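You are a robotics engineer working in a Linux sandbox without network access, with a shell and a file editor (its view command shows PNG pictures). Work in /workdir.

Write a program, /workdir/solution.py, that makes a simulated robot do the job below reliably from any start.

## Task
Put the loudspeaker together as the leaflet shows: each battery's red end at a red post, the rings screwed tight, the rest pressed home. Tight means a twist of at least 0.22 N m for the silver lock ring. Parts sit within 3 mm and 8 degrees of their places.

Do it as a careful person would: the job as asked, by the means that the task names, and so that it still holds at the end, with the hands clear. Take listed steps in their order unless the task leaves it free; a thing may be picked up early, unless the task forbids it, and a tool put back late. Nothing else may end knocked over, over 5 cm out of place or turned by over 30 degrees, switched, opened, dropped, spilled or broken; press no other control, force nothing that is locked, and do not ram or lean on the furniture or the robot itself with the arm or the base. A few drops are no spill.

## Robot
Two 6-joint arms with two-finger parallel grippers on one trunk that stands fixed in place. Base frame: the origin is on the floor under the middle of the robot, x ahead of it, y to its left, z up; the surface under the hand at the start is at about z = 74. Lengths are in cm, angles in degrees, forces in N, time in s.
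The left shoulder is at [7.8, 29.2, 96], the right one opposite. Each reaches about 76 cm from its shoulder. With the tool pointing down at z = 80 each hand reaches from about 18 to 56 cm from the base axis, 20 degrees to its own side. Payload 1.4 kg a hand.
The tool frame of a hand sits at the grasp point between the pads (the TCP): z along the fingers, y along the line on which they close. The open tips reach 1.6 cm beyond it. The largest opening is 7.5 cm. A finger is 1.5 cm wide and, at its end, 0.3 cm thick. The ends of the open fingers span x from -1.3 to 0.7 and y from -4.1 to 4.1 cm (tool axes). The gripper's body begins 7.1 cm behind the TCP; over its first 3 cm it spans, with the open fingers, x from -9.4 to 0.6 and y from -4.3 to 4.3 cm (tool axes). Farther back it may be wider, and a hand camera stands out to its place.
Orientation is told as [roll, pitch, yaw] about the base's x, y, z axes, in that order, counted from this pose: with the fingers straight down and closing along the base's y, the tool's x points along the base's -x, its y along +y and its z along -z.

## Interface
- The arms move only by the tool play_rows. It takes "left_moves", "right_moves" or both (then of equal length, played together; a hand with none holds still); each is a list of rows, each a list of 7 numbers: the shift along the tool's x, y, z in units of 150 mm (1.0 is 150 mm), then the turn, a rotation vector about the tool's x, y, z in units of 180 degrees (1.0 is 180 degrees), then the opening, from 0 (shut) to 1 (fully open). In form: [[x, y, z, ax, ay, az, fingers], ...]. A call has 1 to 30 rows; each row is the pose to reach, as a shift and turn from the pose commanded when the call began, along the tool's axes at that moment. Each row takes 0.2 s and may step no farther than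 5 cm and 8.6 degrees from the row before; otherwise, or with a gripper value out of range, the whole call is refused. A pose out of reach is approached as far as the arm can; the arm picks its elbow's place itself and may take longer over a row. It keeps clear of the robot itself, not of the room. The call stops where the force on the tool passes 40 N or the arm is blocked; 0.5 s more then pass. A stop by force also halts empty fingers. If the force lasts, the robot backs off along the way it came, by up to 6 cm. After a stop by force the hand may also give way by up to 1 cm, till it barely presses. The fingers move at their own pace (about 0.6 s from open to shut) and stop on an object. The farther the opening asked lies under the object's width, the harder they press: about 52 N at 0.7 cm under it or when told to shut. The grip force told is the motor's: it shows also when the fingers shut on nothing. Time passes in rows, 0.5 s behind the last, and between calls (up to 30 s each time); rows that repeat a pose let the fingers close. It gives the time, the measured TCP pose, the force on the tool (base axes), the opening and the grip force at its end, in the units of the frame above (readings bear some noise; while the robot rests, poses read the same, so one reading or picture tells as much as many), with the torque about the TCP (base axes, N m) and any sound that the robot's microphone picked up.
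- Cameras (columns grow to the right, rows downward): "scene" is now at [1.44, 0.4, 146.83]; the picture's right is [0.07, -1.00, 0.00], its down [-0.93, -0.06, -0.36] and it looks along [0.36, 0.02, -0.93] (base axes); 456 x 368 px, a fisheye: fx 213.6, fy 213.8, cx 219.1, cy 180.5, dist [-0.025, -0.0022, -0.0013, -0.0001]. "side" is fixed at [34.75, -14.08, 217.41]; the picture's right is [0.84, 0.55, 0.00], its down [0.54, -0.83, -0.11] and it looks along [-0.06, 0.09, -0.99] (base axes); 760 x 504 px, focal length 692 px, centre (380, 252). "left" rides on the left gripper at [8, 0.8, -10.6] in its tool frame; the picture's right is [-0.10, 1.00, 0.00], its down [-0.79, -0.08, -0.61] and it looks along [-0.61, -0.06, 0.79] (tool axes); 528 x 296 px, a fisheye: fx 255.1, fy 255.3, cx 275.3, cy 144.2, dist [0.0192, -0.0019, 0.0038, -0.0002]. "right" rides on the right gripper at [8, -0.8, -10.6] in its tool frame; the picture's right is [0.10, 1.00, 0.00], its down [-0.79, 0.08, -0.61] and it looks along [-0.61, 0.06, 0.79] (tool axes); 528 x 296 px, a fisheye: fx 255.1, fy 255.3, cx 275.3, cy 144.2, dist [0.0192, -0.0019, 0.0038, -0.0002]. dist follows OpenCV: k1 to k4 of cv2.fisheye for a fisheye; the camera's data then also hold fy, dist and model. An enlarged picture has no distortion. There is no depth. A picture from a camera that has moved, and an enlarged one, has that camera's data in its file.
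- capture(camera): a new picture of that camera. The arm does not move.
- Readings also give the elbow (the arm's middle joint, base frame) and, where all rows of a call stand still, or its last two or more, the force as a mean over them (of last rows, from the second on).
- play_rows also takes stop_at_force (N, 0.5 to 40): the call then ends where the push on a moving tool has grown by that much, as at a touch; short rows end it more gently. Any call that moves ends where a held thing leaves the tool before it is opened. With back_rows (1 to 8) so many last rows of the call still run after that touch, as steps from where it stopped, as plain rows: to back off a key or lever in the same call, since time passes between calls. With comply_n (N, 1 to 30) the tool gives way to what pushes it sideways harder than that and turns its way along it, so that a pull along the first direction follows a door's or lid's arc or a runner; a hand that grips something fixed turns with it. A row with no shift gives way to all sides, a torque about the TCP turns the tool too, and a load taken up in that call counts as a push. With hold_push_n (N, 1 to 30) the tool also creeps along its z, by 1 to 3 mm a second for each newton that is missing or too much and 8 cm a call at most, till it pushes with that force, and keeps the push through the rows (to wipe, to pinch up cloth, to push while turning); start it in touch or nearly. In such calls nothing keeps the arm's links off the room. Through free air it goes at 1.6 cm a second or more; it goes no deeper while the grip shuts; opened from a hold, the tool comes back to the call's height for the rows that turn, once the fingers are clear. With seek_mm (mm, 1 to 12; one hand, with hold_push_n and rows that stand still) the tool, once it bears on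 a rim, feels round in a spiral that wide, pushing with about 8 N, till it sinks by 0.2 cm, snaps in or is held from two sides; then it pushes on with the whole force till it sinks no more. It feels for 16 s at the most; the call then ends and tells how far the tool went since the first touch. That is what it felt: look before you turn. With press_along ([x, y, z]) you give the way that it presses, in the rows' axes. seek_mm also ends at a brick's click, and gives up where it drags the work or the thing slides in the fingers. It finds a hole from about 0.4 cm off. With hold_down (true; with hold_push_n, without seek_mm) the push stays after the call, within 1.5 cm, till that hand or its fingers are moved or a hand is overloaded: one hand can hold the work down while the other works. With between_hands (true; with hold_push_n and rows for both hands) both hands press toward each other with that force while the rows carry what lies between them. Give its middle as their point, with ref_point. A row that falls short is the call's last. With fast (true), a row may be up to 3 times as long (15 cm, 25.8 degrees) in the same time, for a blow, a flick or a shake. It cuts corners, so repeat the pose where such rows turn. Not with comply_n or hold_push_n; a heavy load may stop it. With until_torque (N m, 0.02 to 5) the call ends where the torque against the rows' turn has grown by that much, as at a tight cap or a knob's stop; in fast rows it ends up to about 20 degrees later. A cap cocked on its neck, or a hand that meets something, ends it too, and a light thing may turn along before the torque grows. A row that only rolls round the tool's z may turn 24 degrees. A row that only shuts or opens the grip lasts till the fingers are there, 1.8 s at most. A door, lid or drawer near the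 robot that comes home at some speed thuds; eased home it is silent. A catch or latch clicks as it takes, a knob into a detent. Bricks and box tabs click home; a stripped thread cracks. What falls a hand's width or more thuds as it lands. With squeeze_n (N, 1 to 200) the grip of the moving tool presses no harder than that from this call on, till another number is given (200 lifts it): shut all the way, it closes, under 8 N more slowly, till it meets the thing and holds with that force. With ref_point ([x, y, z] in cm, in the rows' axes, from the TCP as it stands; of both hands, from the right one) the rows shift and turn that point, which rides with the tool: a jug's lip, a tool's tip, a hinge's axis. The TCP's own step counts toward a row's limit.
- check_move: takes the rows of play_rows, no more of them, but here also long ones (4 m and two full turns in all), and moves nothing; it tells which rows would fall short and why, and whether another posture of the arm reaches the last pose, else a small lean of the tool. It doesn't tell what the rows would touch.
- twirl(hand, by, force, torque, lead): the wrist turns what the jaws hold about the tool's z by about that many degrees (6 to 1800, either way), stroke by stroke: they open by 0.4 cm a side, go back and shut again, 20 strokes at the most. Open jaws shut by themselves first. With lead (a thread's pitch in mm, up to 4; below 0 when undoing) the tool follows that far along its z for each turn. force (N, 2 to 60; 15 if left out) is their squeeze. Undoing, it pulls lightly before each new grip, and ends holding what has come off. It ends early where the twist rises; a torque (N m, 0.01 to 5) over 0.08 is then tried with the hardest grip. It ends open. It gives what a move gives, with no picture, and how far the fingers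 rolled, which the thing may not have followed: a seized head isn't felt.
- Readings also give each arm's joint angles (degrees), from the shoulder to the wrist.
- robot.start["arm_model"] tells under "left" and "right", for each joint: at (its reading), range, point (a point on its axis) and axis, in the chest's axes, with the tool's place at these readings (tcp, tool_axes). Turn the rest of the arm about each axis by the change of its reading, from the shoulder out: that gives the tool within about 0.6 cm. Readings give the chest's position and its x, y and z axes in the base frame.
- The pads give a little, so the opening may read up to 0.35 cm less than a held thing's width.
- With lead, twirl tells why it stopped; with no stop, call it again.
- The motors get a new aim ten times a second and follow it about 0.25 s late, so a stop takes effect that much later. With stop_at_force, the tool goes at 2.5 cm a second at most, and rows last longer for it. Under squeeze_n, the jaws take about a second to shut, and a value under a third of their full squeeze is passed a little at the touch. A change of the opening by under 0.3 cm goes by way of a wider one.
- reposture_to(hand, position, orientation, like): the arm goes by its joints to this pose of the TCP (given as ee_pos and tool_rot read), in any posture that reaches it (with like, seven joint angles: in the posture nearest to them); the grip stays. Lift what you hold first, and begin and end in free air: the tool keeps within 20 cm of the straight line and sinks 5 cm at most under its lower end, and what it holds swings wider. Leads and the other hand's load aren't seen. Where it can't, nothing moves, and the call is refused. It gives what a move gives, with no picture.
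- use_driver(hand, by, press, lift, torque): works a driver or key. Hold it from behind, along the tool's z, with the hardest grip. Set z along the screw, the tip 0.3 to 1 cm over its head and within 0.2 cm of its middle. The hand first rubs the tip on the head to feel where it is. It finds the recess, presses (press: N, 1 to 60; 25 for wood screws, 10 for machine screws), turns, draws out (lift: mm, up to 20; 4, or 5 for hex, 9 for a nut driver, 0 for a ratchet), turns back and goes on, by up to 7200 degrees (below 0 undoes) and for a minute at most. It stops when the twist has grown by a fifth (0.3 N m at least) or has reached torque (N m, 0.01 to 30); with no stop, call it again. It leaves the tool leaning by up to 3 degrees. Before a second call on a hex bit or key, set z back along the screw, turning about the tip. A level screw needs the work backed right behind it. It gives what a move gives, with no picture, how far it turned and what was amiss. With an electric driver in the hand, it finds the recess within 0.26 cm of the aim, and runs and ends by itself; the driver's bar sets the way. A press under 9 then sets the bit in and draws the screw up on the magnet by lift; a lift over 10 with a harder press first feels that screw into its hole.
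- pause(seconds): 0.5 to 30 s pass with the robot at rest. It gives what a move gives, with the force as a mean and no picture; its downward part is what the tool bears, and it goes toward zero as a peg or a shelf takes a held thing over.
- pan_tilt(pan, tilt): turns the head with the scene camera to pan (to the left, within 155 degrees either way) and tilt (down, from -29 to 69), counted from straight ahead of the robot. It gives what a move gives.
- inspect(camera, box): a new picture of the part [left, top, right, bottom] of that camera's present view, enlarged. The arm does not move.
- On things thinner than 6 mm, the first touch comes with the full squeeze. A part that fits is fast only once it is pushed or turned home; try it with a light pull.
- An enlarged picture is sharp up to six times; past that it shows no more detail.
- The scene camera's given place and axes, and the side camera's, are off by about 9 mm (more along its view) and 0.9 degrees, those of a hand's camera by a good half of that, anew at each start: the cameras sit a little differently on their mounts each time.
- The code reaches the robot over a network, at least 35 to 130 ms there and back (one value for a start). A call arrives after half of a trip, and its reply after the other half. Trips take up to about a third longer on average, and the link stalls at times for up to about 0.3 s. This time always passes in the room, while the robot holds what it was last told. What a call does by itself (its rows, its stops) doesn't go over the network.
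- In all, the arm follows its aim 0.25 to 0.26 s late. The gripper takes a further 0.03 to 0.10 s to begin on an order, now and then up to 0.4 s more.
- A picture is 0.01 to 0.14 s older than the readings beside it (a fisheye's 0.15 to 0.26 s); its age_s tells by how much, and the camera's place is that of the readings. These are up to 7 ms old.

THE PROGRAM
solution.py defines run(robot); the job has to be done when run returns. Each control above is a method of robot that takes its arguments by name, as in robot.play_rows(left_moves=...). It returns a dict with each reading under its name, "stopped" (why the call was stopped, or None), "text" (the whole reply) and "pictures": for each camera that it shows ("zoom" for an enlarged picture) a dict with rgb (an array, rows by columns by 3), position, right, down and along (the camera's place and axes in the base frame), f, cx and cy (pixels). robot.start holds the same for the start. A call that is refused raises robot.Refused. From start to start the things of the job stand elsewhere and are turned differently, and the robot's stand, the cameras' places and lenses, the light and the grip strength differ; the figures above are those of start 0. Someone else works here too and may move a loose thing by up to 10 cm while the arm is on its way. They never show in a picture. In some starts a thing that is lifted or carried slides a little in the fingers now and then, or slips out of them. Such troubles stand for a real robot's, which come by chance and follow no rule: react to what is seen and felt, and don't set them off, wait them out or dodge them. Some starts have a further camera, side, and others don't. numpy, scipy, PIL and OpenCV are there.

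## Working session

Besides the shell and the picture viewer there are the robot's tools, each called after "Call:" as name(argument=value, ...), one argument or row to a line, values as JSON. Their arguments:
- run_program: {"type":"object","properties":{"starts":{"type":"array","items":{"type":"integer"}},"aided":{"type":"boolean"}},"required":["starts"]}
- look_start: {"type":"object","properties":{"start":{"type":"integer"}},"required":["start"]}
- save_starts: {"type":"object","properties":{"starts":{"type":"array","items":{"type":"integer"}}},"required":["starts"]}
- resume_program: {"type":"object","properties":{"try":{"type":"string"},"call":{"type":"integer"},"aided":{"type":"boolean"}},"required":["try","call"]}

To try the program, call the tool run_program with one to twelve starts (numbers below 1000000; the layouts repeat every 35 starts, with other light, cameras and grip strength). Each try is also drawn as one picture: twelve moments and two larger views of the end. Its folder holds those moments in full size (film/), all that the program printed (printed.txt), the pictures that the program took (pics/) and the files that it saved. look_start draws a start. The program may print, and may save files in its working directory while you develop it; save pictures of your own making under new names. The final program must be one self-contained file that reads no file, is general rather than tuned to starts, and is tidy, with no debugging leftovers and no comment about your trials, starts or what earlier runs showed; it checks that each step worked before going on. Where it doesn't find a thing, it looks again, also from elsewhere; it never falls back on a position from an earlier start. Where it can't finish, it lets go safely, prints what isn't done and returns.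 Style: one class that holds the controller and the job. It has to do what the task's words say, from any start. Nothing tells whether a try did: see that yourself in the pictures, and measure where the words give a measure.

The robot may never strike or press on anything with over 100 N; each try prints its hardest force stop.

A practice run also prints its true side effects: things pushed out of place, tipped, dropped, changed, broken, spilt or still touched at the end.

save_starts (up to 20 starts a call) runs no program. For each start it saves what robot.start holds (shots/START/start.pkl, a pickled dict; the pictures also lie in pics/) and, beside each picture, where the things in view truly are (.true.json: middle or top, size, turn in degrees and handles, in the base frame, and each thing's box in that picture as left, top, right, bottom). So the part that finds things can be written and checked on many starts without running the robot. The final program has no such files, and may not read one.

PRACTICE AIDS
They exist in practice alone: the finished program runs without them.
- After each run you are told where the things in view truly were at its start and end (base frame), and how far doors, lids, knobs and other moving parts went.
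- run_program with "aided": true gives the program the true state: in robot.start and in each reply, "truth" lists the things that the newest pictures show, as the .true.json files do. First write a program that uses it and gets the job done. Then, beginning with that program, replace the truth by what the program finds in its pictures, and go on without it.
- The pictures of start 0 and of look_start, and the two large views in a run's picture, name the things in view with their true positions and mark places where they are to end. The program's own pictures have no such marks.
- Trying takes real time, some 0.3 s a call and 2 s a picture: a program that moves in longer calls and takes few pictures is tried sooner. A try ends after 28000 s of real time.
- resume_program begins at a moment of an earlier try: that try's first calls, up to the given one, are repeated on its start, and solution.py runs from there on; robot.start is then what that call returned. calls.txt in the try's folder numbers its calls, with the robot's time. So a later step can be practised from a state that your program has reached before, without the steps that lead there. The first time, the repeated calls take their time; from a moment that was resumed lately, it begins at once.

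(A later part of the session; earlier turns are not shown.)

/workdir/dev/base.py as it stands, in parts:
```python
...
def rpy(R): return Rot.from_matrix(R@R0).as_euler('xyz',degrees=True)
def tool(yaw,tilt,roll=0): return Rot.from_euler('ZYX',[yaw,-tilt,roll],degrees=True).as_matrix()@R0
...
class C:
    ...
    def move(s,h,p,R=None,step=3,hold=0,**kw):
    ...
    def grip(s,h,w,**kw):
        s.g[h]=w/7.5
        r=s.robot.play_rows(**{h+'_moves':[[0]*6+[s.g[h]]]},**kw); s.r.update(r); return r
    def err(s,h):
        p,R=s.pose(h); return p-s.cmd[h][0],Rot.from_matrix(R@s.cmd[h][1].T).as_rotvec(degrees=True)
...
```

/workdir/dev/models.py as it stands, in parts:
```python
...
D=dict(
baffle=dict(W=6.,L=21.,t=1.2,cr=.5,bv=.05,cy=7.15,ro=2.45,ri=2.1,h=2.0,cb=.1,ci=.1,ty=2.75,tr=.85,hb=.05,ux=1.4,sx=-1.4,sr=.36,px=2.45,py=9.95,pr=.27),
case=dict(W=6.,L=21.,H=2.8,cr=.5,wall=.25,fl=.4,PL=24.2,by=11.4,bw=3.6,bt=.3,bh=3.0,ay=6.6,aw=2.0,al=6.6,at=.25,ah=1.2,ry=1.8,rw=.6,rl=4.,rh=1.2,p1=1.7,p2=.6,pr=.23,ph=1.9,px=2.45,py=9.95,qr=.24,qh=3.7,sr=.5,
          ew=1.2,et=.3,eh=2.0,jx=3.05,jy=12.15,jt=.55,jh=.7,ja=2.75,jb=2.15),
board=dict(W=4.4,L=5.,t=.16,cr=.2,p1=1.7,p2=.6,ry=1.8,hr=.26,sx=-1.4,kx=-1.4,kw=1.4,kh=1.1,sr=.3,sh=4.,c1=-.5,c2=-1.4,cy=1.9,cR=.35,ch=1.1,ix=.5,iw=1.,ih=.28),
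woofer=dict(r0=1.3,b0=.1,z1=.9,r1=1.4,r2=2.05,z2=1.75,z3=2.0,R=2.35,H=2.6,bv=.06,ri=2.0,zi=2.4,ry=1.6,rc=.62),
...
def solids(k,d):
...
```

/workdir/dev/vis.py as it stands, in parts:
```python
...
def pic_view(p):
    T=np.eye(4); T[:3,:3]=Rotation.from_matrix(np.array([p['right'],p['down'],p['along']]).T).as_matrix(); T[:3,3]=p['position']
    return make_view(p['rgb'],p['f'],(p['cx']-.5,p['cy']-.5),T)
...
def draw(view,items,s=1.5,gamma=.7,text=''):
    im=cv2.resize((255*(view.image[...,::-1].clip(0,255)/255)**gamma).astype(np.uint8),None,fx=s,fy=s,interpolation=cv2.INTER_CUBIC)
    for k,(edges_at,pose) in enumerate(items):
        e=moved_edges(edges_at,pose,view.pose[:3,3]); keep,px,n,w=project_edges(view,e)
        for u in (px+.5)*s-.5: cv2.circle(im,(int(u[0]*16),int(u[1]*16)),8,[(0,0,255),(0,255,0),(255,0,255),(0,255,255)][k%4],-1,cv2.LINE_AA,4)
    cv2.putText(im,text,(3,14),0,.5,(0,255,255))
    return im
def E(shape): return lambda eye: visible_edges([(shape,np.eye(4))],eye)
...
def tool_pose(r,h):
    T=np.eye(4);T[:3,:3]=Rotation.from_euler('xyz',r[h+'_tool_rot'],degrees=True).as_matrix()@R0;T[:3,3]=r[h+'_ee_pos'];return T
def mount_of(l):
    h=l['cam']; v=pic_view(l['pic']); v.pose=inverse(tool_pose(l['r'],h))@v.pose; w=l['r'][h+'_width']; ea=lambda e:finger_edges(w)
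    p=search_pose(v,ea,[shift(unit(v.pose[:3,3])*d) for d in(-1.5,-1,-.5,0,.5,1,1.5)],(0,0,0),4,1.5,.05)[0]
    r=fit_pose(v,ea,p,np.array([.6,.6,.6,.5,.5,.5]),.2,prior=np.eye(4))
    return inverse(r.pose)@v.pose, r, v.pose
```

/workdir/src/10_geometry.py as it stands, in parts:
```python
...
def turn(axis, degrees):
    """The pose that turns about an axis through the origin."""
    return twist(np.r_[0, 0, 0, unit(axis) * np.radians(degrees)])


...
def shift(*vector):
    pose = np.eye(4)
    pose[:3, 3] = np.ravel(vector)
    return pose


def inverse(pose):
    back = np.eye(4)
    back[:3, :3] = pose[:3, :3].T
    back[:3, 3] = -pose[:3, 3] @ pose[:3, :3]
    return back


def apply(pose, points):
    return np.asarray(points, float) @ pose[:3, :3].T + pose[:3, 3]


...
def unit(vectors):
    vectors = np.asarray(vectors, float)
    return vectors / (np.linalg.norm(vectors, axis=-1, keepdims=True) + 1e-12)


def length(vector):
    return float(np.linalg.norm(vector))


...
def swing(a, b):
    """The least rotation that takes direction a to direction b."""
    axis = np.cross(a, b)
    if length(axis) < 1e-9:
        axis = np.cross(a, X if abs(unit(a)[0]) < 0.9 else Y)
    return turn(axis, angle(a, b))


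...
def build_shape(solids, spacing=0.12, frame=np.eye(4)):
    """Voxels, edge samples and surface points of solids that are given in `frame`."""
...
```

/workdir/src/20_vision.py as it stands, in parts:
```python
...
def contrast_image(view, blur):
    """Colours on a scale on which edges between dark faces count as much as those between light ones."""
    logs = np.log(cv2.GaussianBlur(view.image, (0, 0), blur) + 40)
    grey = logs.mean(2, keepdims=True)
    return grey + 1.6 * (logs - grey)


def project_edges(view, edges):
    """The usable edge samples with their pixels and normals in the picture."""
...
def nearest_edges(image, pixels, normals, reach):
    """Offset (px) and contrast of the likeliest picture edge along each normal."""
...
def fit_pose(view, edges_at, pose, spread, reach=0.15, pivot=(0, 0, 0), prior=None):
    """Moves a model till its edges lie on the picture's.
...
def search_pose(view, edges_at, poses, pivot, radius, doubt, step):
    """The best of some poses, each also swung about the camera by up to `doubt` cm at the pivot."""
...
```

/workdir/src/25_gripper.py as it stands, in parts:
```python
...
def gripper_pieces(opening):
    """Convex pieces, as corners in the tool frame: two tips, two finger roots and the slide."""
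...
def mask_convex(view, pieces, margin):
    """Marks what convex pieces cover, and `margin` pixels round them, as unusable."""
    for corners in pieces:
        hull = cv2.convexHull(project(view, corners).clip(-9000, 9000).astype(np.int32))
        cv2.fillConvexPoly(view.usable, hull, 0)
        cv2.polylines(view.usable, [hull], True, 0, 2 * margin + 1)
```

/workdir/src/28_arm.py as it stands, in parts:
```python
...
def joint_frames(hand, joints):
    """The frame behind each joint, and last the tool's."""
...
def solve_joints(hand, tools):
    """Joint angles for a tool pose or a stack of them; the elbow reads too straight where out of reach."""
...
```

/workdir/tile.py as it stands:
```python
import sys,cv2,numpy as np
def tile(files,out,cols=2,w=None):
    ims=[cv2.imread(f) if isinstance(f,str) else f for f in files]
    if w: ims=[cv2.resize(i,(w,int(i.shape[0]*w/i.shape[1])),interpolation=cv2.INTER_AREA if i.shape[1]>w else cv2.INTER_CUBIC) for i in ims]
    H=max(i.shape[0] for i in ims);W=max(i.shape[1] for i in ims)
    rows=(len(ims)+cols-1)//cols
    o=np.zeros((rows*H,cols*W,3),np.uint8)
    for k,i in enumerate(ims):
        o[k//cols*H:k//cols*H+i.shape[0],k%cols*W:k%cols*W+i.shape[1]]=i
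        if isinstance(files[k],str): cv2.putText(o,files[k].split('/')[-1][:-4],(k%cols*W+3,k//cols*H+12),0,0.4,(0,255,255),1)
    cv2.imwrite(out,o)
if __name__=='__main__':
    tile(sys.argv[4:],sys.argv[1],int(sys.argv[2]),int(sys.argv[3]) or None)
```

View /workdir/v.png

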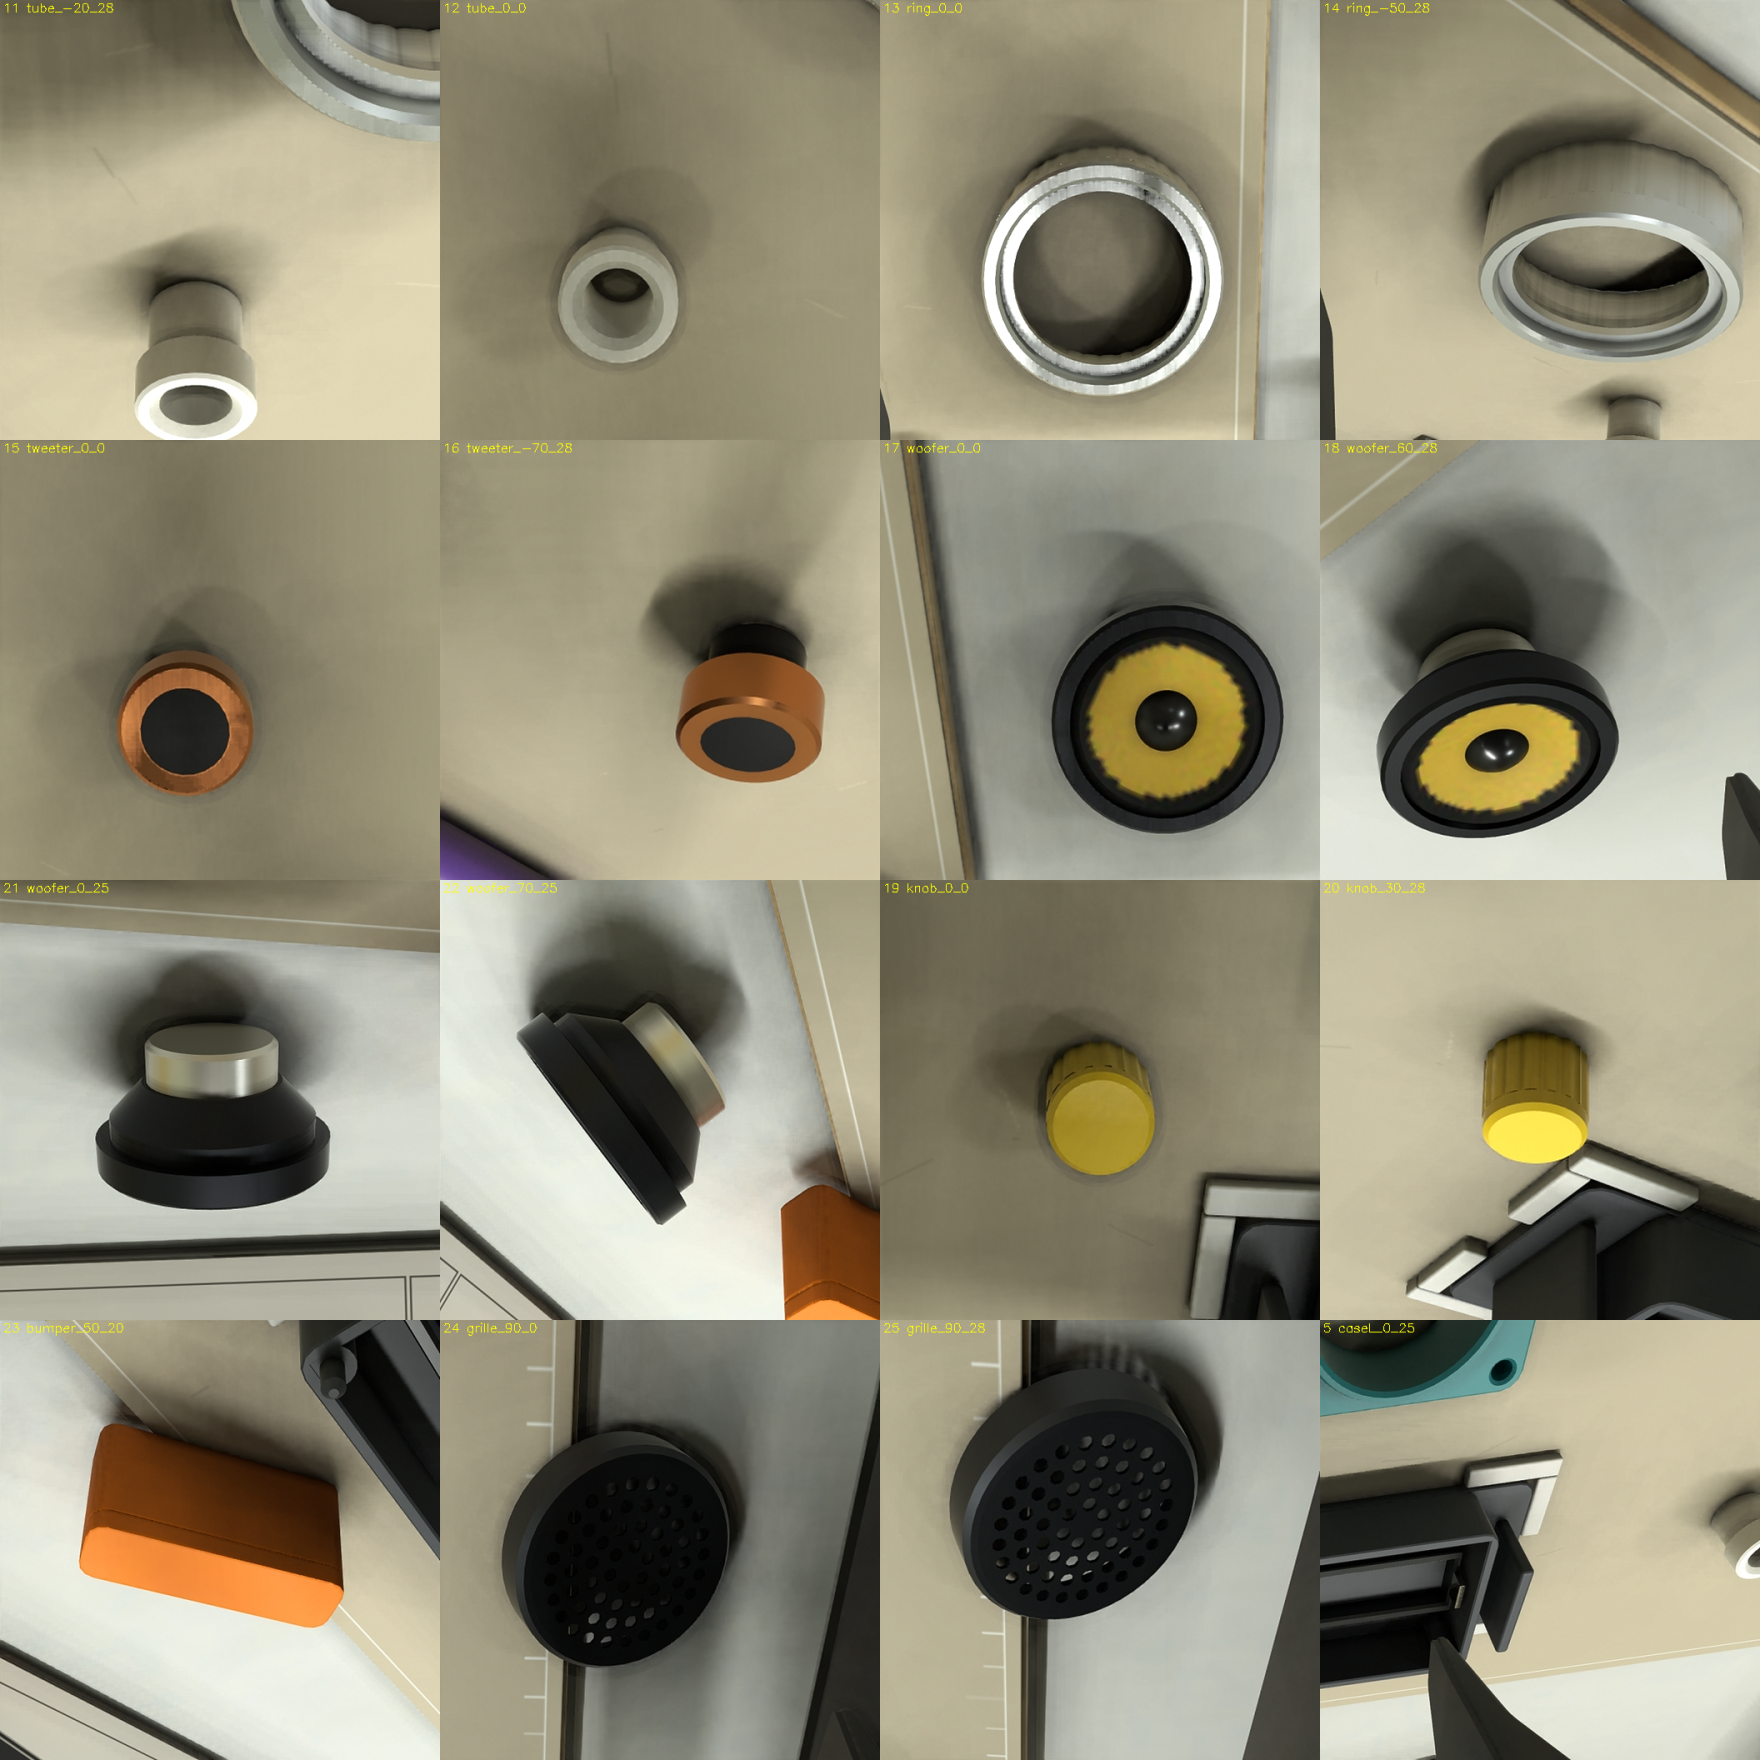

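```bash
cd /workdir && python3 - <<'E'
import json,glob
th={}
for f in glob.glob('shots/7/pics/*.true.json'):
    for t in json.load(open(f))['things']: th[(t['name'],tuple(t['centre']))]=t
for k,t in sorted(th.items()): print({a:b for a,b in t.items() if a!='box'})
E
cat > dev/partba.py <<'E'
exec(open('dev/vis.py').read()); exec(open('dev/models.py').read())
import copy,os
def load(run='006_start7'):
    L=pickle.load(open(f'runs/{run}/log.pkl','rb')); return L
L=load()
M={}
for l in pickle.load(open('runs/007_start7/log.pkl','rb')):
    if l['tag']=='finger4': M[l['cam']]=mount_of(l)[0]
def vw(i):
    l=L[i]; v=pic_view(l['pic']); v.pose=M[l['cam']].copy(); mask_convex(v,gripper_pieces(7.5),4); v.pose=tool_pose(l['r'],l['cam'])@v.pose; return v
def ba(k,items,fixed,reaches=(.15,.1,.06,.04,.03,.03,.02,.02)):
    names=[n for n in D[k] if n not in fixed]
    def pts(d,S):
        a,b=[np.concatenate(x) for x in list(zip(*map(outline,solids(k,d))))[:2]]
        return a[S.edge]*(1-S.share)+b[S.edge]*S.share
    for reach in reaches:
        S=build_shape(solids(k,D[k]),.08); p0=pts(D[k],S)
        dP=np.stack([(pts({**D[k],n:D[k][n]+1e-4},S)-p0)/1e-4 for n in names],-1)
        H=np.eye(len(names))*200; g=np.zeros(len(names)); sup=[]
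        for it in items:
            v,pose=it; r=fit_pose(v,E(S),pose,np.array([3,3,3,10,10,10.]),max(reach,.04),S.middle); it[1]=r.pose; sup.append(r.support)
            v2=Record(**vars(v)); v2.pose=inverse(r.pose)@v.pose; v=v2; eye=v.pose[:3,3]
            e=E(S)(eye); keep,px,n,ln=project_edges(v,e); rc=max(1,reach*v.f/length(eye))
            o,c=nearest_edges(contrast_image(v,.8),px,n,rc)
            loc=apply(inverse(v.pose),e[0][keep]); pull=(np.c_[n,-np.sum(n*loc[:,:2],1)/loc[:,2]]*v.f/loc[:,2:])@v.pose[:3,:3].T
            Jp=np.c_[pull,np.cross(e[0][keep],pull)]; J=np.einsum('nk,nkd->nd',pull,dP[e[3]][keep])
            W=np.sqrt(ln*c**2/(c**2+.04**2)/(1+(o/rc)**2))[:,None]
            U,s,_=np.linalg.svd(Jp*W,full_matrices=False); Q=U[:,s>s[0]*3e-2]; J=J*W; J-=Q@(Q.T@J); H+=J.T@J; g+=J.T@(o*W[:,0])
        st=np.linalg.solve(H,g)
        for n,x in zip(names,st): D[k][n]=round(max(.01,D[k][n]+float(np.clip(x,-.12,.12))),3)
    print(k,np.array(sup),D[k]); S=build_shape(solids(k,D[k]),.08)
    return [draw(v,[(E(S),p)],1.0,text=k) for v,p in items]
def init(k,i,c,axes=(Z,),spins=(0,)):
    S=build_shape(solids(k,D[k]),.08); v=vw(i); eye=v.pose[:3,3]
    hyp=[shift(c)@shift(unit(eye-np.array(c))*d)@swing(Z,a)@turn(Z,s)@shift(-S.middle) for a in axes for s in spins for d in(-2,-1,0,1,2)]
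    ps=search_pose(v,E(S),hyp,S.middle,S.radius,3,.08)[:4]
    r=max((fit_pose(v,E(S),p,np.array([3,3,3,10,10,10.]),.2,S.middle) for p in ps),key=lambda r:r.support); return [v,r.pose]
def cone(t): return [apply(turn(Z,a)@turn(Y,t),Z) for a in range(0,360,15)]
ims=[]
ims+=ba('tube',[init('tube',i,[41.9,20,76.2]) for i in(11,12)],['R','H'])
ims+=ba('ring',[init('ring',i,[35.7,26.2,76.]) for i in(13,14)],['R','H'])
ims+=ba('tweeter',[init('tweeter',i,[27.9,22.9,76]) for i in(15,16)],['R','H'])
ims+=ba('woofer',[init('woofer',i,[28.8,35.1,75.3]) for i in(17,18)]+[init('woofer',i,[53.1,-14.6,75.7],cone(58)+cone(122)) for i in(21,22)],['R','H'])
ims+=ba('knob',[init('knob',i,[37.1,-14.7,75.8]) for i in(19,20)],['H'])
ims+=ba('bumper',[init('bumper',i,[49.2,-7.2,76.7],spins=(30,36,42,120,126,132)) for i in(23,)],['W','H','L'])
ims+=ba('grille',[init('grille',i,[19.8,-20.4,75.3],cone(21)) for i in(24,25)],['R','H'])
tile(ims,'v.png',4,450)
E
time python3 dev/partba.py
```

```text
{'name': 'blue circuit board', 'centre': [24.4, 0.2, 77.9], 'size': [5.0, 4.4, 4.0], 'yaw': -90.0, 'tilt': 0, 'foot_top_z': [75.9, 79.9]}
{'name': 'copper tweeter', 'centre': [27.9, 22.9, 76.0], 'size': [2.3, 2.3, 1.9], 'yaw': 6.0, 'tilt': 0, 'foot_top_z': [75.1, 77.0]}
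{'name': 'copper tweeter', 'centre': [28.1, -14.4, 76.0], 'size': [2.3, 2.3, 1.9], 'yaw': 38.0, 'tilt': 0, 'foot_top_z': [75.1, 77.0]}
{'name': 'orange bumper', 'centre': [23.1, -28.3, 76.7], 'size': [1.6, 5.8, 3.2], 'yaw': 110.0, 'tilt': 0, 'foot_top_z': [75.1, 78.3]}
{'name': 'orange bumper', 'centre': [49.2, -7.2, 76.7], 'size': [1.6, 5.8, 3.2], 'yaw': 36.0, 'tilt': 0, 'foot_top_z': [75.1, 78.3]}
{'name': 'purple battery', 'centre': [24.4, -8.3, 76.0], 'size': [6.5, 1.8, 1.8], 'yaw': -90.0, 'tilt': 0, 'foot_top_z': [75.1, 76.9]}
{'name': 'purple battery', 'centre': [24.5, 13.8, 76.0], 'size': [6.5, 1.8, 1.8], 'yaw': 151.0, 'tilt': 0, 'foot_top_z': [75.1, 76.9]}
{'name': 'round grille', 'centre': [19.8, -20.4, 75.3], 'size': [4.7, 4.7, 1.0], 'yaw': 135.0, 'tilt': 21, 'foot_top_z': [73.6, 77.0]}
{'name': 'round grille', 'centre': [19.9, 24.0, 75.3], 'size': [4.7, 4.7, 1.0], 'yaw': -120.0, 'tilt': 22, 'foot_top_z': [73.6, 77.1]}
{'name': 'silver lock ring', 'centre': [33.0, -28.0, 76.0], 'size': [5.6, 5.6, 1.9], 'yaw': -123.0, 'tilt': 0, 'foot_top_z': [75.1, 77.0]}
{'name': 'silver lock ring', 'centre': [35.7, 26.2, 76.0], 'size': [5.6, 5.6, 1.9], 'yaw': -90.0, 'tilt': 0, 'foot_top_z': [75.1, 77.0]}
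{'name': 'teal baffle', 'centre': [32.7, 0.2, 76.1], 'size': [21.0, 6.0, 2.0], 'yaw': -90.0, 'tilt': 0, 'foot_top_z': [75.1, 77.1]}
{'name': 'white bass tube', 'centre': [41.9, 20.0, 76.2], 'size': [2.0, 2.0, 2.2], 'yaw': -45.0, 'tilt': 0, 'foot_top_z': [75.1, 77.3]}
{'name': 'woofer', 'centre': [28.8, 35.1, 75.3], 'size': [4.7, 4.7, 2.6], 'yaw': -29.0, 'tilt': 0, 'foot_top_z': [74.0, 76.6]}
{'name': 'woofer', 'centre': [53.1, -14.6, 75.7], 'size': [4.7, 4.7, 2.6], 'yaw': 68.0, 'tilt': 58, 'foot_top_z': [72.2, 79.2]}
{'name': 'yellow knob', 'centre': [37.1, -14.7, 75.8], 'size': [1.8, 1.8, 1.5], 'yaw': -162.0, 'tilt': 0, 'foot_top_z': [75.1, 76.6]}
tube [0.74 0.8 ] {'r0': 0.796, 'b0': 0.073, 'z1': 1.433, 'R': 1.0, 'H': 2.2, 'bv': 0.01, 'ri': 0.592, 'ci': 0.159}
ring [0.85 0.76] {'R': 2.8, 'H': 1.9, 'bv': 0.01, 'r1': 2.411, 'z1': 1.538, 'r2': 2.14, 'z2': 1.335, 'r3': 2.562}
tweeter [0.93 0.91] {'r0': 0.801, 'b0': 0.117, 'z1': 0.988, 'R': 1.15, 'H': 1.9, 'bv': 0.077, 'rc': 0.743}
woofer [0.82 0.86 0.64 0.81] {'r0': 1.245, 'b0': 0.01, 'z1': 0.793, 'r1': 1.357, 'r2': 2.157, 'z2': 1.64, 'z3': 1.902, 'R': 2.35, 'H': 2.6, 'bv': 0.073, 'ri': 1.973, 'zi': 2.409, 'ry': 1.589, 'rc': 0.598}
knob [0.87 0.91] {'R': 0.877, 'H': 1.5, 'bv': 0.1}
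bumper [0.97] {'W': 5.8, 'L': 1.6, 'H': 3.2, 'cr': 0.418, 'bv': 0.01}
grille [0.72 0.84] {'R': 2.35, 'H': 1.0, 'bv': 0.01, 'r1': 2.236, 'z1': 0.17}
real	0m37.581s
user	0m40.220s
sys	0m0.955s
```

View /workdir/v.png

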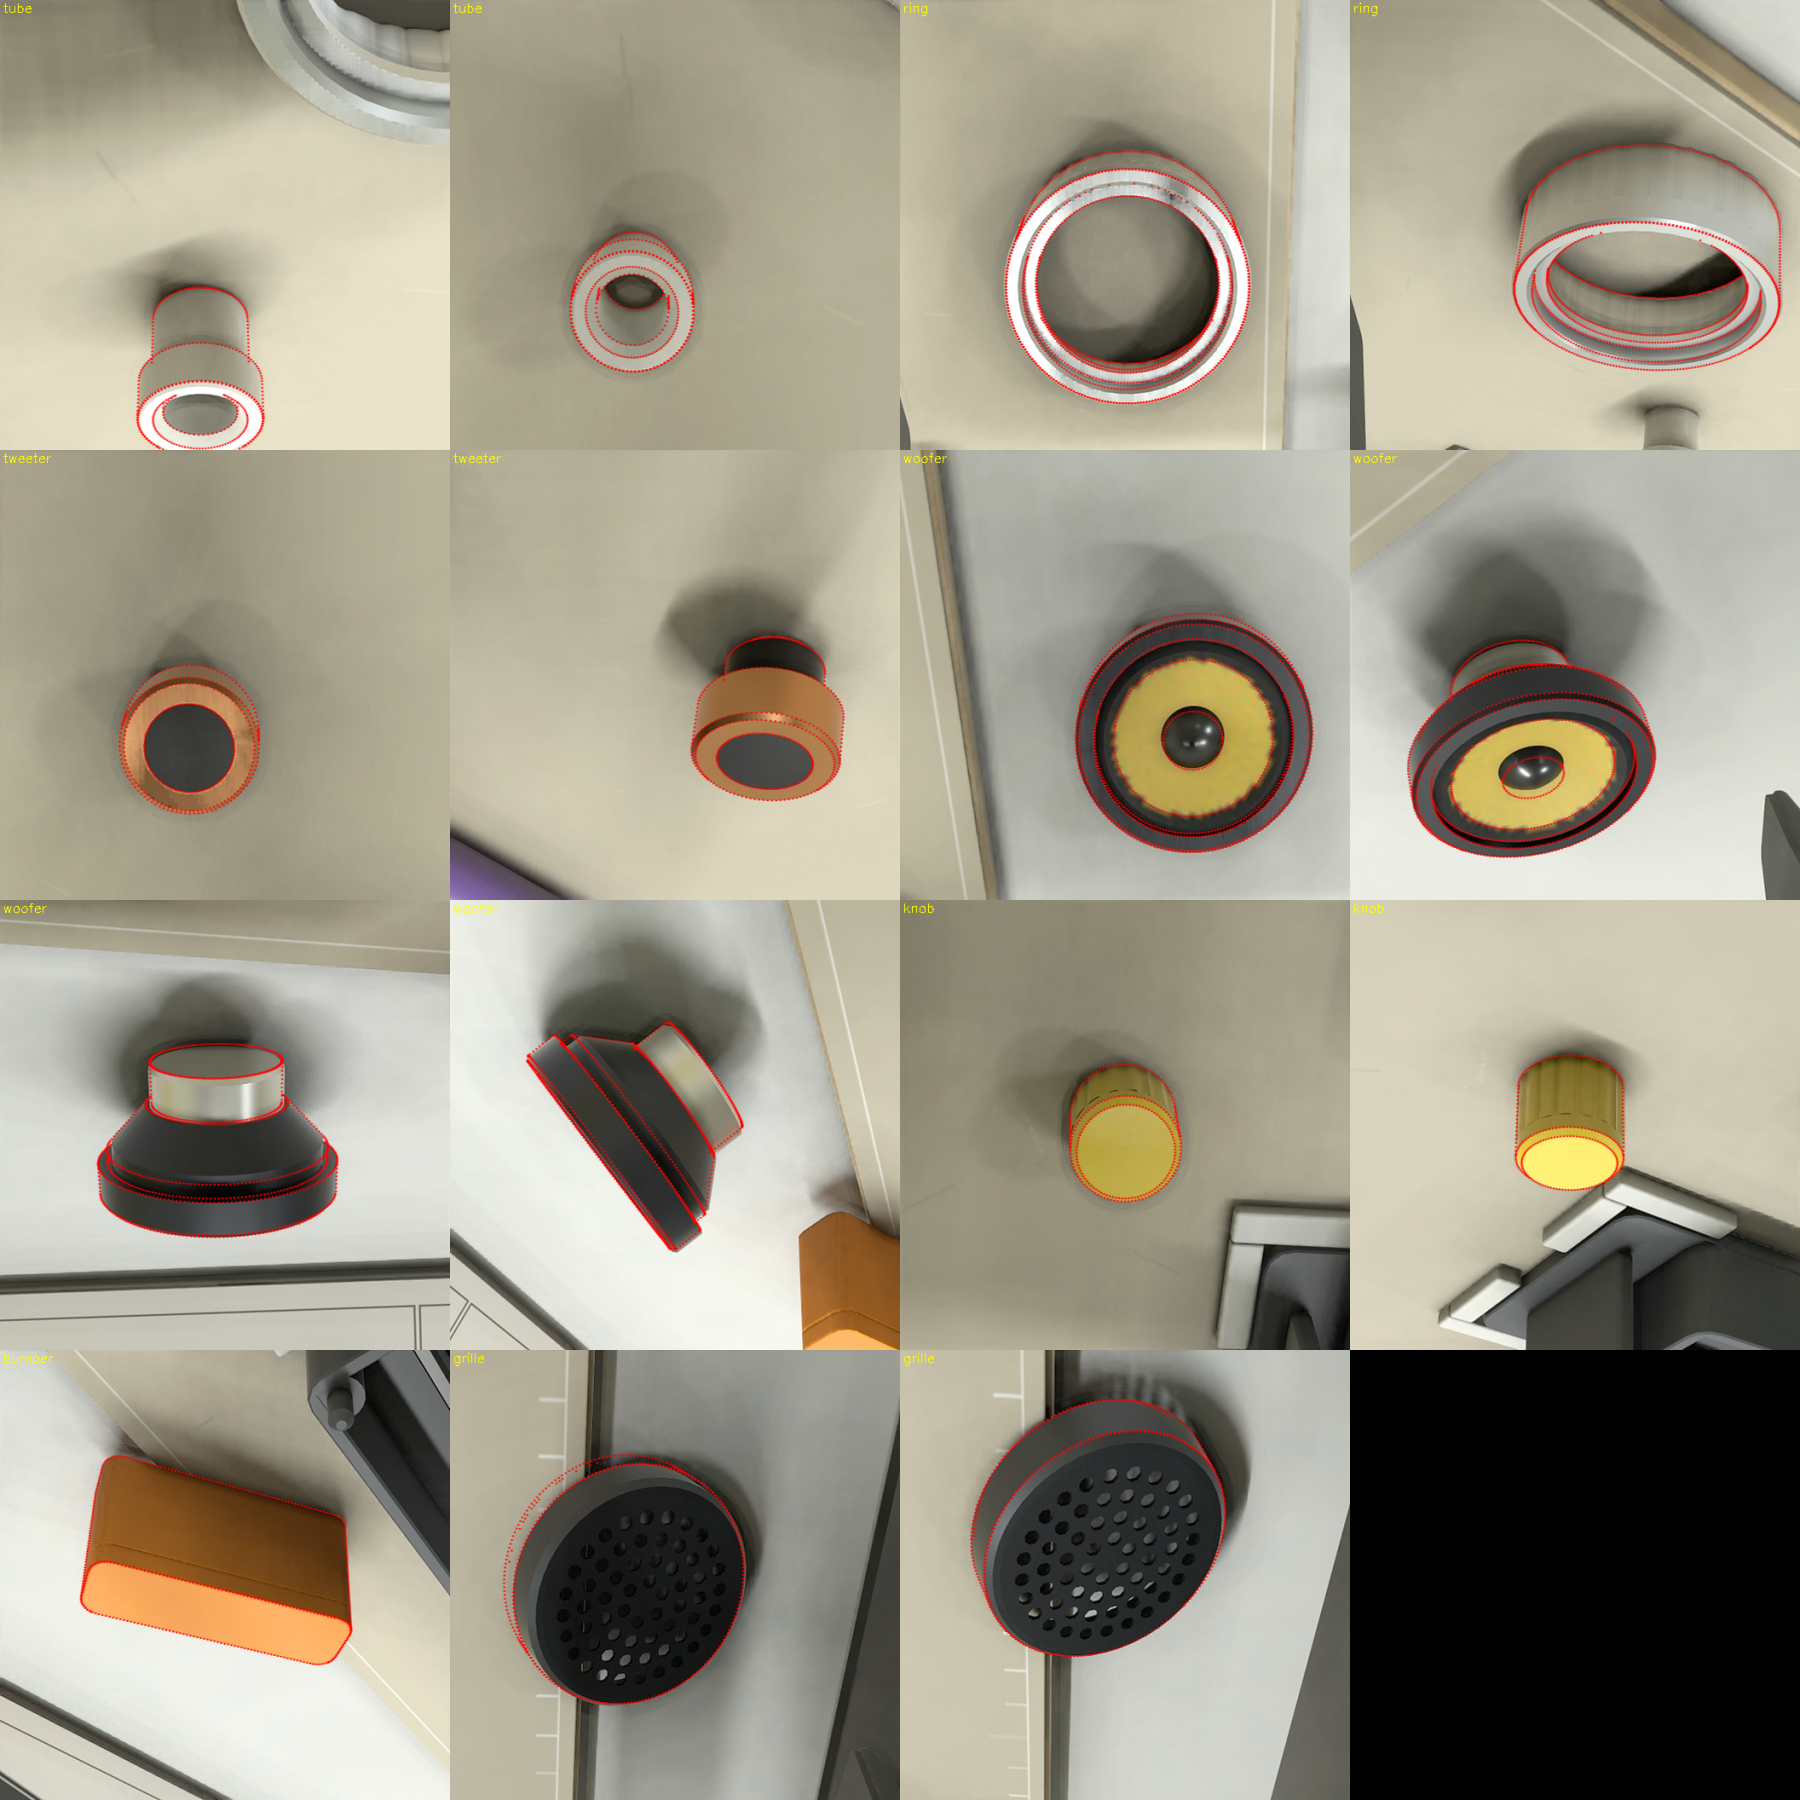

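```bash
cd /workdir && cat > dev/lagfit.py <<'E'
exec(open('dev/vis.py').read())
def jac(h,q):
    F=joint_frames(h,q); p=F[-1][:3,3]
    return np.array([np.r_[np.cross(F[j][:3,:3]@LINKS[j][1],p-F[j][:3,3])/100,F[j][:3,:3]@LINKS[j][1]] for j in range(6)]).T
def P(pr): T=np.eye(4);T[:3,:3]=pr[1];T[:3,3]=pr[0];return T
for s in(7,0,10,4):
    L=pickle.load(open(f'runs/007_start{s}/log.pkl','rb'))[-1]['moves']
    for h in SIDES:
        A=[];B=[];Q=[]
        for m in L:
            if m[0]!=h: continue
            q=solve_joints(h,P(m[2])); c=solve_joints(h,P(m[1])); A.append(c-q); B.append(jac(h,q).T@np.r_[m[4],m[5]]); Q.append(q)
        A=np.array(A);B=np.array(B); ok=abs(A).max(1)<3; A=A[ok];B=B[ok]
        o=[]
        for j in range(6):
            k=np.polyfit(A[:,j],B[:,j],1); o.append(f'{k[0]:.2f}/{k[1]:.2f}/{np.std(np.polyval(k,A[:,j])-B[:,j])/abs(k[0]):.2f}')
        print(s,h,len(A),o, np.percentile(A,[10,90],axis=0).round(2).tolist())
print(np.c_[A,B][:30])
E
python3 dev/lagfit.py; cat runs/007_start7/calls.txt | head -12; cat runs/007_start7/printed.txt | head
```

```text
7 left 38 ['-1.05/-0.11/0.39', '0.33/0.17/1.17', '-1.86/-0.15/0.42', '0.70/-0.11/1.09', '-0.08/-0.01/2.14', '-0.08/-0.01/1.88'] [[-0.43, -1.22, -1.17, -0.98, -1.03, -1.37], [0.34, 0.99, 0.69, 1.71, 0.94, 1.57]]
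7 right 38 ['-0.24/-0.07/1.48', '0.40/0.04/0.85', '-1.82/-0.09/0.40', '0.51/0.13/1.76', '0.01/-0.01/21.82', '-0.03/0.06/4.77'] [[-0.34, -1.03, -1.24, -0.77, -1.2, -1.82], [0.45, 1.15, 0.61, 1.34, 0.93, 1.8]]
0 left 39 ['-0.20/-0.00/1.26', '0.39/0.02/1.22', '-1.76/-0.06/0.44', '0.44/-0.11/2.13', '-0.03/-0.01/4.03', '-0.09/0.00/1.52'] [[-0.34, -1.16, -1.0, -0.94, -1.09, -1.32], [0.5, 0.88, 1.14, 1.37, 0.76, 0.55]]
0 right 39 ['-0.58/-0.05/0.57', '0.45/0.36/1.02', '-1.99/-0.10/0.42', '0.97/-0.11/1.01', '-0.02/0.02/6.34', '-0.09/0.03/2.22'] [[-0.36, -1.02, -1.26, -0.74, -1.03, -0.85], [0.23, 1.11, 0.72, 1.08, 1.06, 1.66]]
10 left 38 ['-0.59/0.02/0.54', '0.44/0.36/1.38', '-2.09/-0.27/0.39', '0.64/0.09/1.90', '-0.01/-0.06/9.90', '-0.03/0.03/4.76'] [[-0.24, -1.4, -1.27, -1.24, -1.06, -1.72], [0.53, 1.27, 0.76, 1.47, 0.87, 0.95]]
10 right 38 ['-0.67/-0.03/0.33', '0.36/-0.09/1.82', '-1.79/0.27/0.37', '0.55/0.43/1.73', '0.01/-0.02/11.73', '-0.04/-0.03/3.47'] [[-0.38, -0.77, -1.17, -0.97, -0.91, -0.72], [0.48, 1.31, 0.72, 1.63, 1.13, 1.68]]
4 left 40 ['-0.57/0.25/1.13', '0.44/0.61/1.62', '-1.74/-0.37/0.52', '0.86/-0.28/1.11', '0.04/0.17/6.45', '-0.14/-0.07/1.21'] [[-0.28, -1.67, -1.48, -1.62, -0.98, -1.66], [0.23, 1.32, 1.15, 1.9, 0.77, 0.9]]
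4 right 34 ['-0.59/-0.04/0.52', '0.38/0.80/2.13', '-1.58/0.10/0.71', '0.70/0.40/1.64', '-0.03/-0.01/4.43', '-0.09/0.01/1.28'] [[-0.54, -1.56, -1.71, -1.6, -1.22, -1.37], [0.29, 1.49, 0.97, 1.96, 1.13, 0.87]]
[[ 0.   -0.93  0.89 -1.53  0.29 -1.2  -0.25 -0.5  -1.87 -0.98 -0.31  0.16]
 [-0.57  0.81 -0.95  1.99  1.18 -0.24  0.28  1.28  2.72  1.73  0.08  0.1 ]
 [ 0.1   1.08 -0.46  0.69  0.37  1.55 -0.41  1.73  2.99  2.27 -0.02 -0.31]
 [ 0.15 -1.04  0.23 -2.15  1.02 -1.44  0.05  0.15 -1.18 -0.77 -0.11  0.1 ]
 [ 0.26  1.51 -1.62  2.6  -1.56 -2.8  -0.5   0.94  2.61  1.86 -0.16  0.3 ]
 [-0.11  1.58 -2.03  2.83  1.2   2.91  0.91  1.06  2.6   1.84  0.09 -0.38]
 [-0.05  1.44 -1.32  1.9  -1.55 -1.32  0.51  1.2   2.46  1.62  0.23 -0.21]
 [ 0.34 -1.33  0.63 -2.56 -1.38 -1.86 -0.28 -0.11 -1.86 -1.24 -0.05  0.11]
 [-0.    1.66 -1.56  2.15  1.33  1.43  0.3   0.34  1.79  1.3   0.13 -0.2 ]
 [-0.36 -1.7   0.8  -1.23  1.32 -1.39 -0.31 -0.82 -2.59 -2.17 -0.14 -0.04]
 [-0.01 -0.63 -1.94  0.61 -0.57 -0.21 -0.24  0.66  0.39  0.09  0.01  0.07]
 [ 0.08 -1.49  1.   -2.64 -0.69 -0.76  0.09 -0.64 -1.96 -1.81  0.02 -0.02]
 [ 0.11 -1.28 -0.88 -0.72 -0.47 -0.56 -0.06  1.38  0.86  0.17 -0.02  0.07]
 [ 0.03 -1.02 -0.27 -1.62  0.2  -0.31 -0.14  1.53  1.37  0.69 -0.08  0.07]
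 [-0.19  1.11 -0.46 -0.36  0.5   0.34 -0.03  1.48  3.02  2.64 -0.07  0.13]
 [-0.19  1.21 -0.52 -0.26  0.53  0.18  0.59  1.23  2.39  2.06  0.12  0.09]
 [-0.6  -0.32  0.5  -0.23  0.4   0.34  0.48  0.45  0.43  0.22  0.15 -0.08]
 [ 0.25 -0.3  -1.2   1.17 -0.97  0.78 -0.04  1.34  1.85  1.29  0.03  0.02]
 [ 0.22 -0.48 -0.37  0.03 -0.81  0.52 -0.09  1.76  2.18  1.42  0.03 -0.  ]
 [-0.08 -0.53  0.41 -1.28 -0.19  0.55  0.06  0.69  1.06  0.85  0.06 -0.  ]
 [-0.69 -1.57  1.03 -0.89  0.72  0.74  0.13 -1.18 -2.61 -2.18  0.01 -0.22]
 [-0.62 -1.65  1.08 -0.76  0.58  0.65  0.53 -1.03 -2.67 -2.35  0.12 -0.21]
 [-0.2  -1.64 -0.25  0.31  0.13  0.67 -0.36  1.42  0.33 -0.53 -0.18  0.01]
 [-0.21 -1.17 -0.56  0.3   0.97  0.22 -0.26  1.67  1.88  1.09 -0.21  0.13]
 [-0.3  -0.76 -0.94  0.68  0.98  0.6  -0.27  1.48  1.54  0.79 -0.23  0.03]
 [ 0.37 -1.54  1.   -0.65  0.08  0.47 -0.23  0.03 -0.82 -0.94 -0.06 -0.04]
 [-0.47 -0.08 -1.13  0.85 -0.54 -0.28  0.67  1.42  1.84  1.16  0.22  0.04]
 [-0.44 -0.3  -1.01  0.66 -0.71 -0.48  0.19  1.97  2.51  1.61  0.05  0.16]
 [-0.16 -1.38  0.51 -0.77 -0.47 -0.28  0.03 -0.85 -2.34 -2.09  0.08 -0.01]
 [ 0.31  0.38 -1.97  0.08 -1.33  0.61 -0.33  0.96  1.72  1.4  -0.03  0.09]]
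1 2.0 s play_rows
2 4.0 s play_rows
3 6.7 s play_rows
4 7.5 s play_rows
5 7.5 s inspect
6 8.5 s play_rows
7 8.5 s inspect
8 9.5 s play_rows
9 9.6 s inspect
10 10.5 s play_rows
11 10.6 s inspect
12 11.8 s play_rows
179.80908608436584
```

```bash
cd /workdir && cat >> dev/lagfit.py <<'E'
print('----')
for mode in('inv','pinv','dls.05','dls.1','dls.2'):
  for s in(7,10):
    L=pickle.load(open(f'runs/007_start{s}/log.pkl','rb'))[-1]['moves']
    for h in SIDES:
        A=[];B=[]
        for m in L:
            if m[0]!=h: continue
            q=solve_joints(h,P(m[2])); c=solve_joints(h,P(m[1])); J=jac(h,q)
            if abs(c-q).max()>3: continue
            if mode=='inv': G=np.linalg.inv(J.T)
            elif mode=='pinv': G=np.vstack([np.linalg.pinv(J[:3].T),np.linalg.pinv(J[3:].T)])
            else: G=np.linalg.inv(J@J.T+float(mode[3:])**2*np.eye(6))@J
            A.append(G*(c-q)); B.append(np.r_[m[4],m[5]])
        A=np.array(A);B=np.array(B)
        k=np.linalg.lstsq(A[:,:3].reshape(-1,6),B[:,:3].ravel(),rcond=None)[0]; k2=np.linalg.lstsq(A[:,3:].reshape(-1,6),B[:,3:].ravel(),rcond=None)[0]
        print(mode,s,h,k,(A@k-B)[:,:3].std(0),B.std(0),k2,(A@k2-B)[:,3:].std(0))
E
python3 dev/lagfit.py | sed -n '/----/,$p'
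```

```text
----
inv 7 left [-0.66 -0.77 -0.64 -0.06 -0.05 -0.  ] [1.48 0.82 0.8 ] [4.43 2.06 1.25 0.07 0.06 0.05] [ 0.13 -0.   -0.02 -0.02 -0.07 -0.02] [0.04 0.04 0.04]
inv 7 right [-0.45 -0.77 -0.53 -0.06 -0.11 -0.02] [0.74 1.18 0.8 ] [2.49 3.65 1.1  0.04 0.08 0.05] [ 0.02  0.02 -0.03 -0.02 -0.06 -0.02] [0.04 0.05 0.03]
inv 10 left [-0.65 -0.68 -0.65  0.27 -0.3  -0.04] [1.62 1.06 1.25] [5.06 3.36 1.3  0.06 0.07 0.06] [ 0.06  0.    0.01 -0.03 -0.05 -0.03] [0.04 0.05 0.04]
inv 10 right [-0.57 -0.65 -0.41 -0.03 -0.07 -0.03] [1.89 1.03 0.74] [4.31 2.45 1.35 0.06 0.07 0.06] [ 0.06  0.04 -0.04 -0.01 -0.06 -0.02] [0.04 0.04 0.04]
pinv 7 left [-1.36 -0.45 -2.85 -0.09 -0.16 -0.8 ] [2.2  1.4  1.04] [4.43 2.06 1.25 0.07 0.06 0.05] [ 0.   -0.01  0.04 -0.1  -0.08 -0.06] [0.03 0.04 0.03]
pinv 7 right [-0.26 -0.45 -3.02 -0.19  0.24  0.19] [1.3  1.84 0.86] [2.49 3.65 1.1  0.04 0.08 0.05] [ 0.01  0.03  0.06 -0.1  -0.08 -0.07] [0.03 0.04 0.03]
pinv 10 left [-0.61 -0.52 -3.   -0.14  0.05 -0.29] [2.35 1.66 1.48] [5.06 3.36 1.3  0.06 0.07 0.06] [ 0.09 -0.03 -0.04 -0.17 -0.08 -0.07] [0.03 0.04 0.04]
pinv 10 right [-0.96 -0.57 -3.28 -0.52  0.16  0.86] [1.87 1.04 1.28] [4.31 2.45 1.35 0.06 0.07 0.06] [ 0.    0.07  0.15 -0.06 -0.08 -0.07] [0.04 0.04 0.04]
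dls.05 7 left [-0.74 -0.84 -0.73 -0.07 -0.08 -0.01] [1.5  0.82 0.76] [4.43 2.06 1.25 0.07 0.06 0.05] [ 0.14 -0.   -0.03 -0.02 -0.07 -0.02] [0.04 0.04 0.04]
dls.05 7 right [-0.48 -0.83 -0.61 -0.07 -0.12 -0.02] [0.77 1.19 0.82] [2.49 3.65 1.1  0.04 0.08 0.05] [ 0.03  0.02 -0.03 -0.02 -0.06 -0.03] [0.04 0.05 0.03]
dls.05 10 left [-0.65 -0.89 -0.7   0.   -0.33 -0.02] [1.5  1.04 0.76] [5.06 3.36 1.3  0.06 0.07 0.06] [ 0.07 -0.01  0.01 -0.04 -0.05 -0.03] [0.04 0.04 0.04]
dls.05 10 right [-0.6  -0.84 -0.65 -0.05 -0.05 -0.03] [1.37 0.81 0.54] [4.31 2.45 1.35 0.06 0.07 0.06] [ 0.06  0.04 -0.06 -0.01 -0.06 -0.03] [0.04 0.03 0.04]
dls.1 7 left [-0.94 -1.   -1.   -0.1  -0.13 -0.03] [1.57 0.83 0.76] [4.43 2.06 1.25 0.07 0.06 0.05] [ 0.13 -0.   -0.05 -0.02 -0.07 -0.02] [0.04 0.04 0.04]
dls.1 7 right [-0.57 -0.96 -0.84 -0.12 -0.15 -0.02] [0.88 1.22 0.88] [2.49 3.65 1.1  0.04 0.08 0.05] [ 0.04  0.02 -0.05 -0.02 -0.07 -0.03] [0.04 0.05 0.03]
dls.1 10 left [-0.7  -1.07 -1.05 -0.12 -0.35 -0.03] [1.78 1.23 0.96] [5.06 3.36 1.3  0.06 0.07 0.06] [ 0.09 -0.02  0.02 -0.05 -0.06 -0.04] [0.04 0.04 0.04]
dls.1 10 right [-0.67 -1.06 -0.99 -0.12 -0.07 -0.04] [1.6  0.82 0.73] [4.31 2.45 1.35 0.06 0.07 0.06] [ 0.05  0.06 -0.09 -0.01 -0.06 -0.03] [0.04 0.03 0.04]
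dls.2 7 left [-1.67 -1.53 -1.98 -0.2  -0.29 -0.07] [1.69 0.92 0.94] [4.43 2.06 1.25 0.07 0.06 0.05] [ 0.07 -0.   -0.17 -0.04 -0.07 -0.03] [0.03 0.04 0.04]
dls.2 7 right [-0.86 -1.43 -1.71 -0.23 -0.14 -0.04] [1.06 1.32 1.02] [2.49 3.65 1.1  0.04 0.08 0.05] [ 0.05  0.03 -0.14 -0.04 -0.08 -0.04] [0.04 0.04 0.03]
dls.2 10 left [-0.88 -1.49 -2.41 -0.28 -0.52 -0.05] [2.09 1.41 1.23] [5.06 3.36 1.3  0.06 0.07 0.06] [ 0.17 -0.   -0.03 -0.07 -0.07 -0.05] [0.03 0.04 0.04]
dls.2 10 right [-0.93 -1.48 -2.2  -0.26 -0.15 -0.11] [1.94 1.03 1.06] [4.31 2.45 1.35 0.06 0.07 0.06] [ 0.    0.06 -0.19 -0.04 -0.07 -0.04] [0.04 0.04 0.04]
```

```bash
cd /workdir && cat > dev/e4.py <<'E'
def run(robot):
    c=C(robot); log=[]
    def note(tag,r,h='left'):
        log.append((tag,c.cmd[h],c.pose(h),r[h+'_joint angles'],r[h+'_ft_force'],r[h+'_moment'],r['t'],r['stopped'],r['text']))
        e=c.err(h); print(tag,np.array(r[h+'_ee_pos']),np.array(r[h+'_tool_rot']),'err',e[0],e[1],'F',r[h+'_ft_force'],r[h+'_moment'],r['t'],r['stopped'])
    h='left'
    c.grip(h,0)
    for tilt in(0,35):
        R=tool(-15,tilt); P=np.array([44,19.,80])
        note('go',c.move(h,P+[0,0,6],R)); note('go',c.move(h,P,R,hold=2))
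        for z in(78,77,76,75,74,73,72,71,70,72,74,76,80):
            note(f'z{z}',c.move(h,[44,19,z],R,hold=2))
        note('down',c.move(h,[44,19,73.5],R,hold=2))
        for d in([1,0,0],[2,0,0],[0,0,0],[-2,0,0],[0,0,0],[0,1,0],[0,2,0],[0,0,0],[0,-2,0],[0,0,0]):
            note(f'side{d}',c.move(h,np.array([44,19,73.5])+d,R,hold=2))
        note('up',c.move(h,[44,19,82],R)); note('dn',c.move(h,[44,19,78],R,hold=2))
        still=[0]*6+[0]
        for f in(10,25):
            r=robot.play_rows(left_moves=[still]*10,hold_push_n=f,press_along=list(R.T@[0,0,-1.])); c.r.update(r); note(f'push{f}',r); print(r['text'])
            r=robot.play_rows(left_moves=[still]*3); c.r.update(r); note('still',r)
        r=robot.play_rows(left_moves=[list(R.T@[0,0,2.*k]/15)+[0]*4 for k in(1,2,3,3,3)]); c.r.update(r); note('up6',r)
        r=robot.reposture_to(hand=h,position=[44,19,81],orientation=list(rpy(R))); c.r.update(r); c.cmd[h]=(np.array([44,19,81.]),R); note('reposture',r); print(r['text'])
        note('null',c.move(h,[44,19,81],R,hold=2))
        r=robot.play_rows(left_moves=[list(R.T@[0,0,-1.*k]/15)+[0]*4 for k in range(1,10)],stop_at_force=8); c.r.update(r); note('touch',r); print(r['text'])
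        r=robot.play_rows(left_moves=[still]*3); c.r.update(r); note('still',r)
        r=robot.play_rows(left_moves=[list(R.T@[0,0,2.*k]/15)+[0]*4 for k in(1,2,3,3,3)]); c.r.update(r); note('up6',r)
        r=robot.reposture_to(hand=h,position=[44,19,84],orientation=list(rpy(R))); c.r.update(r); c.cmd[h]=(np.array([44,19,84.]),R); note('reposture',r)
    pickle.dump(log,open('log.pkl','wb'))
E
cat dev/base.py dev/e4.py > solution.py
```

```text
(no output)
```

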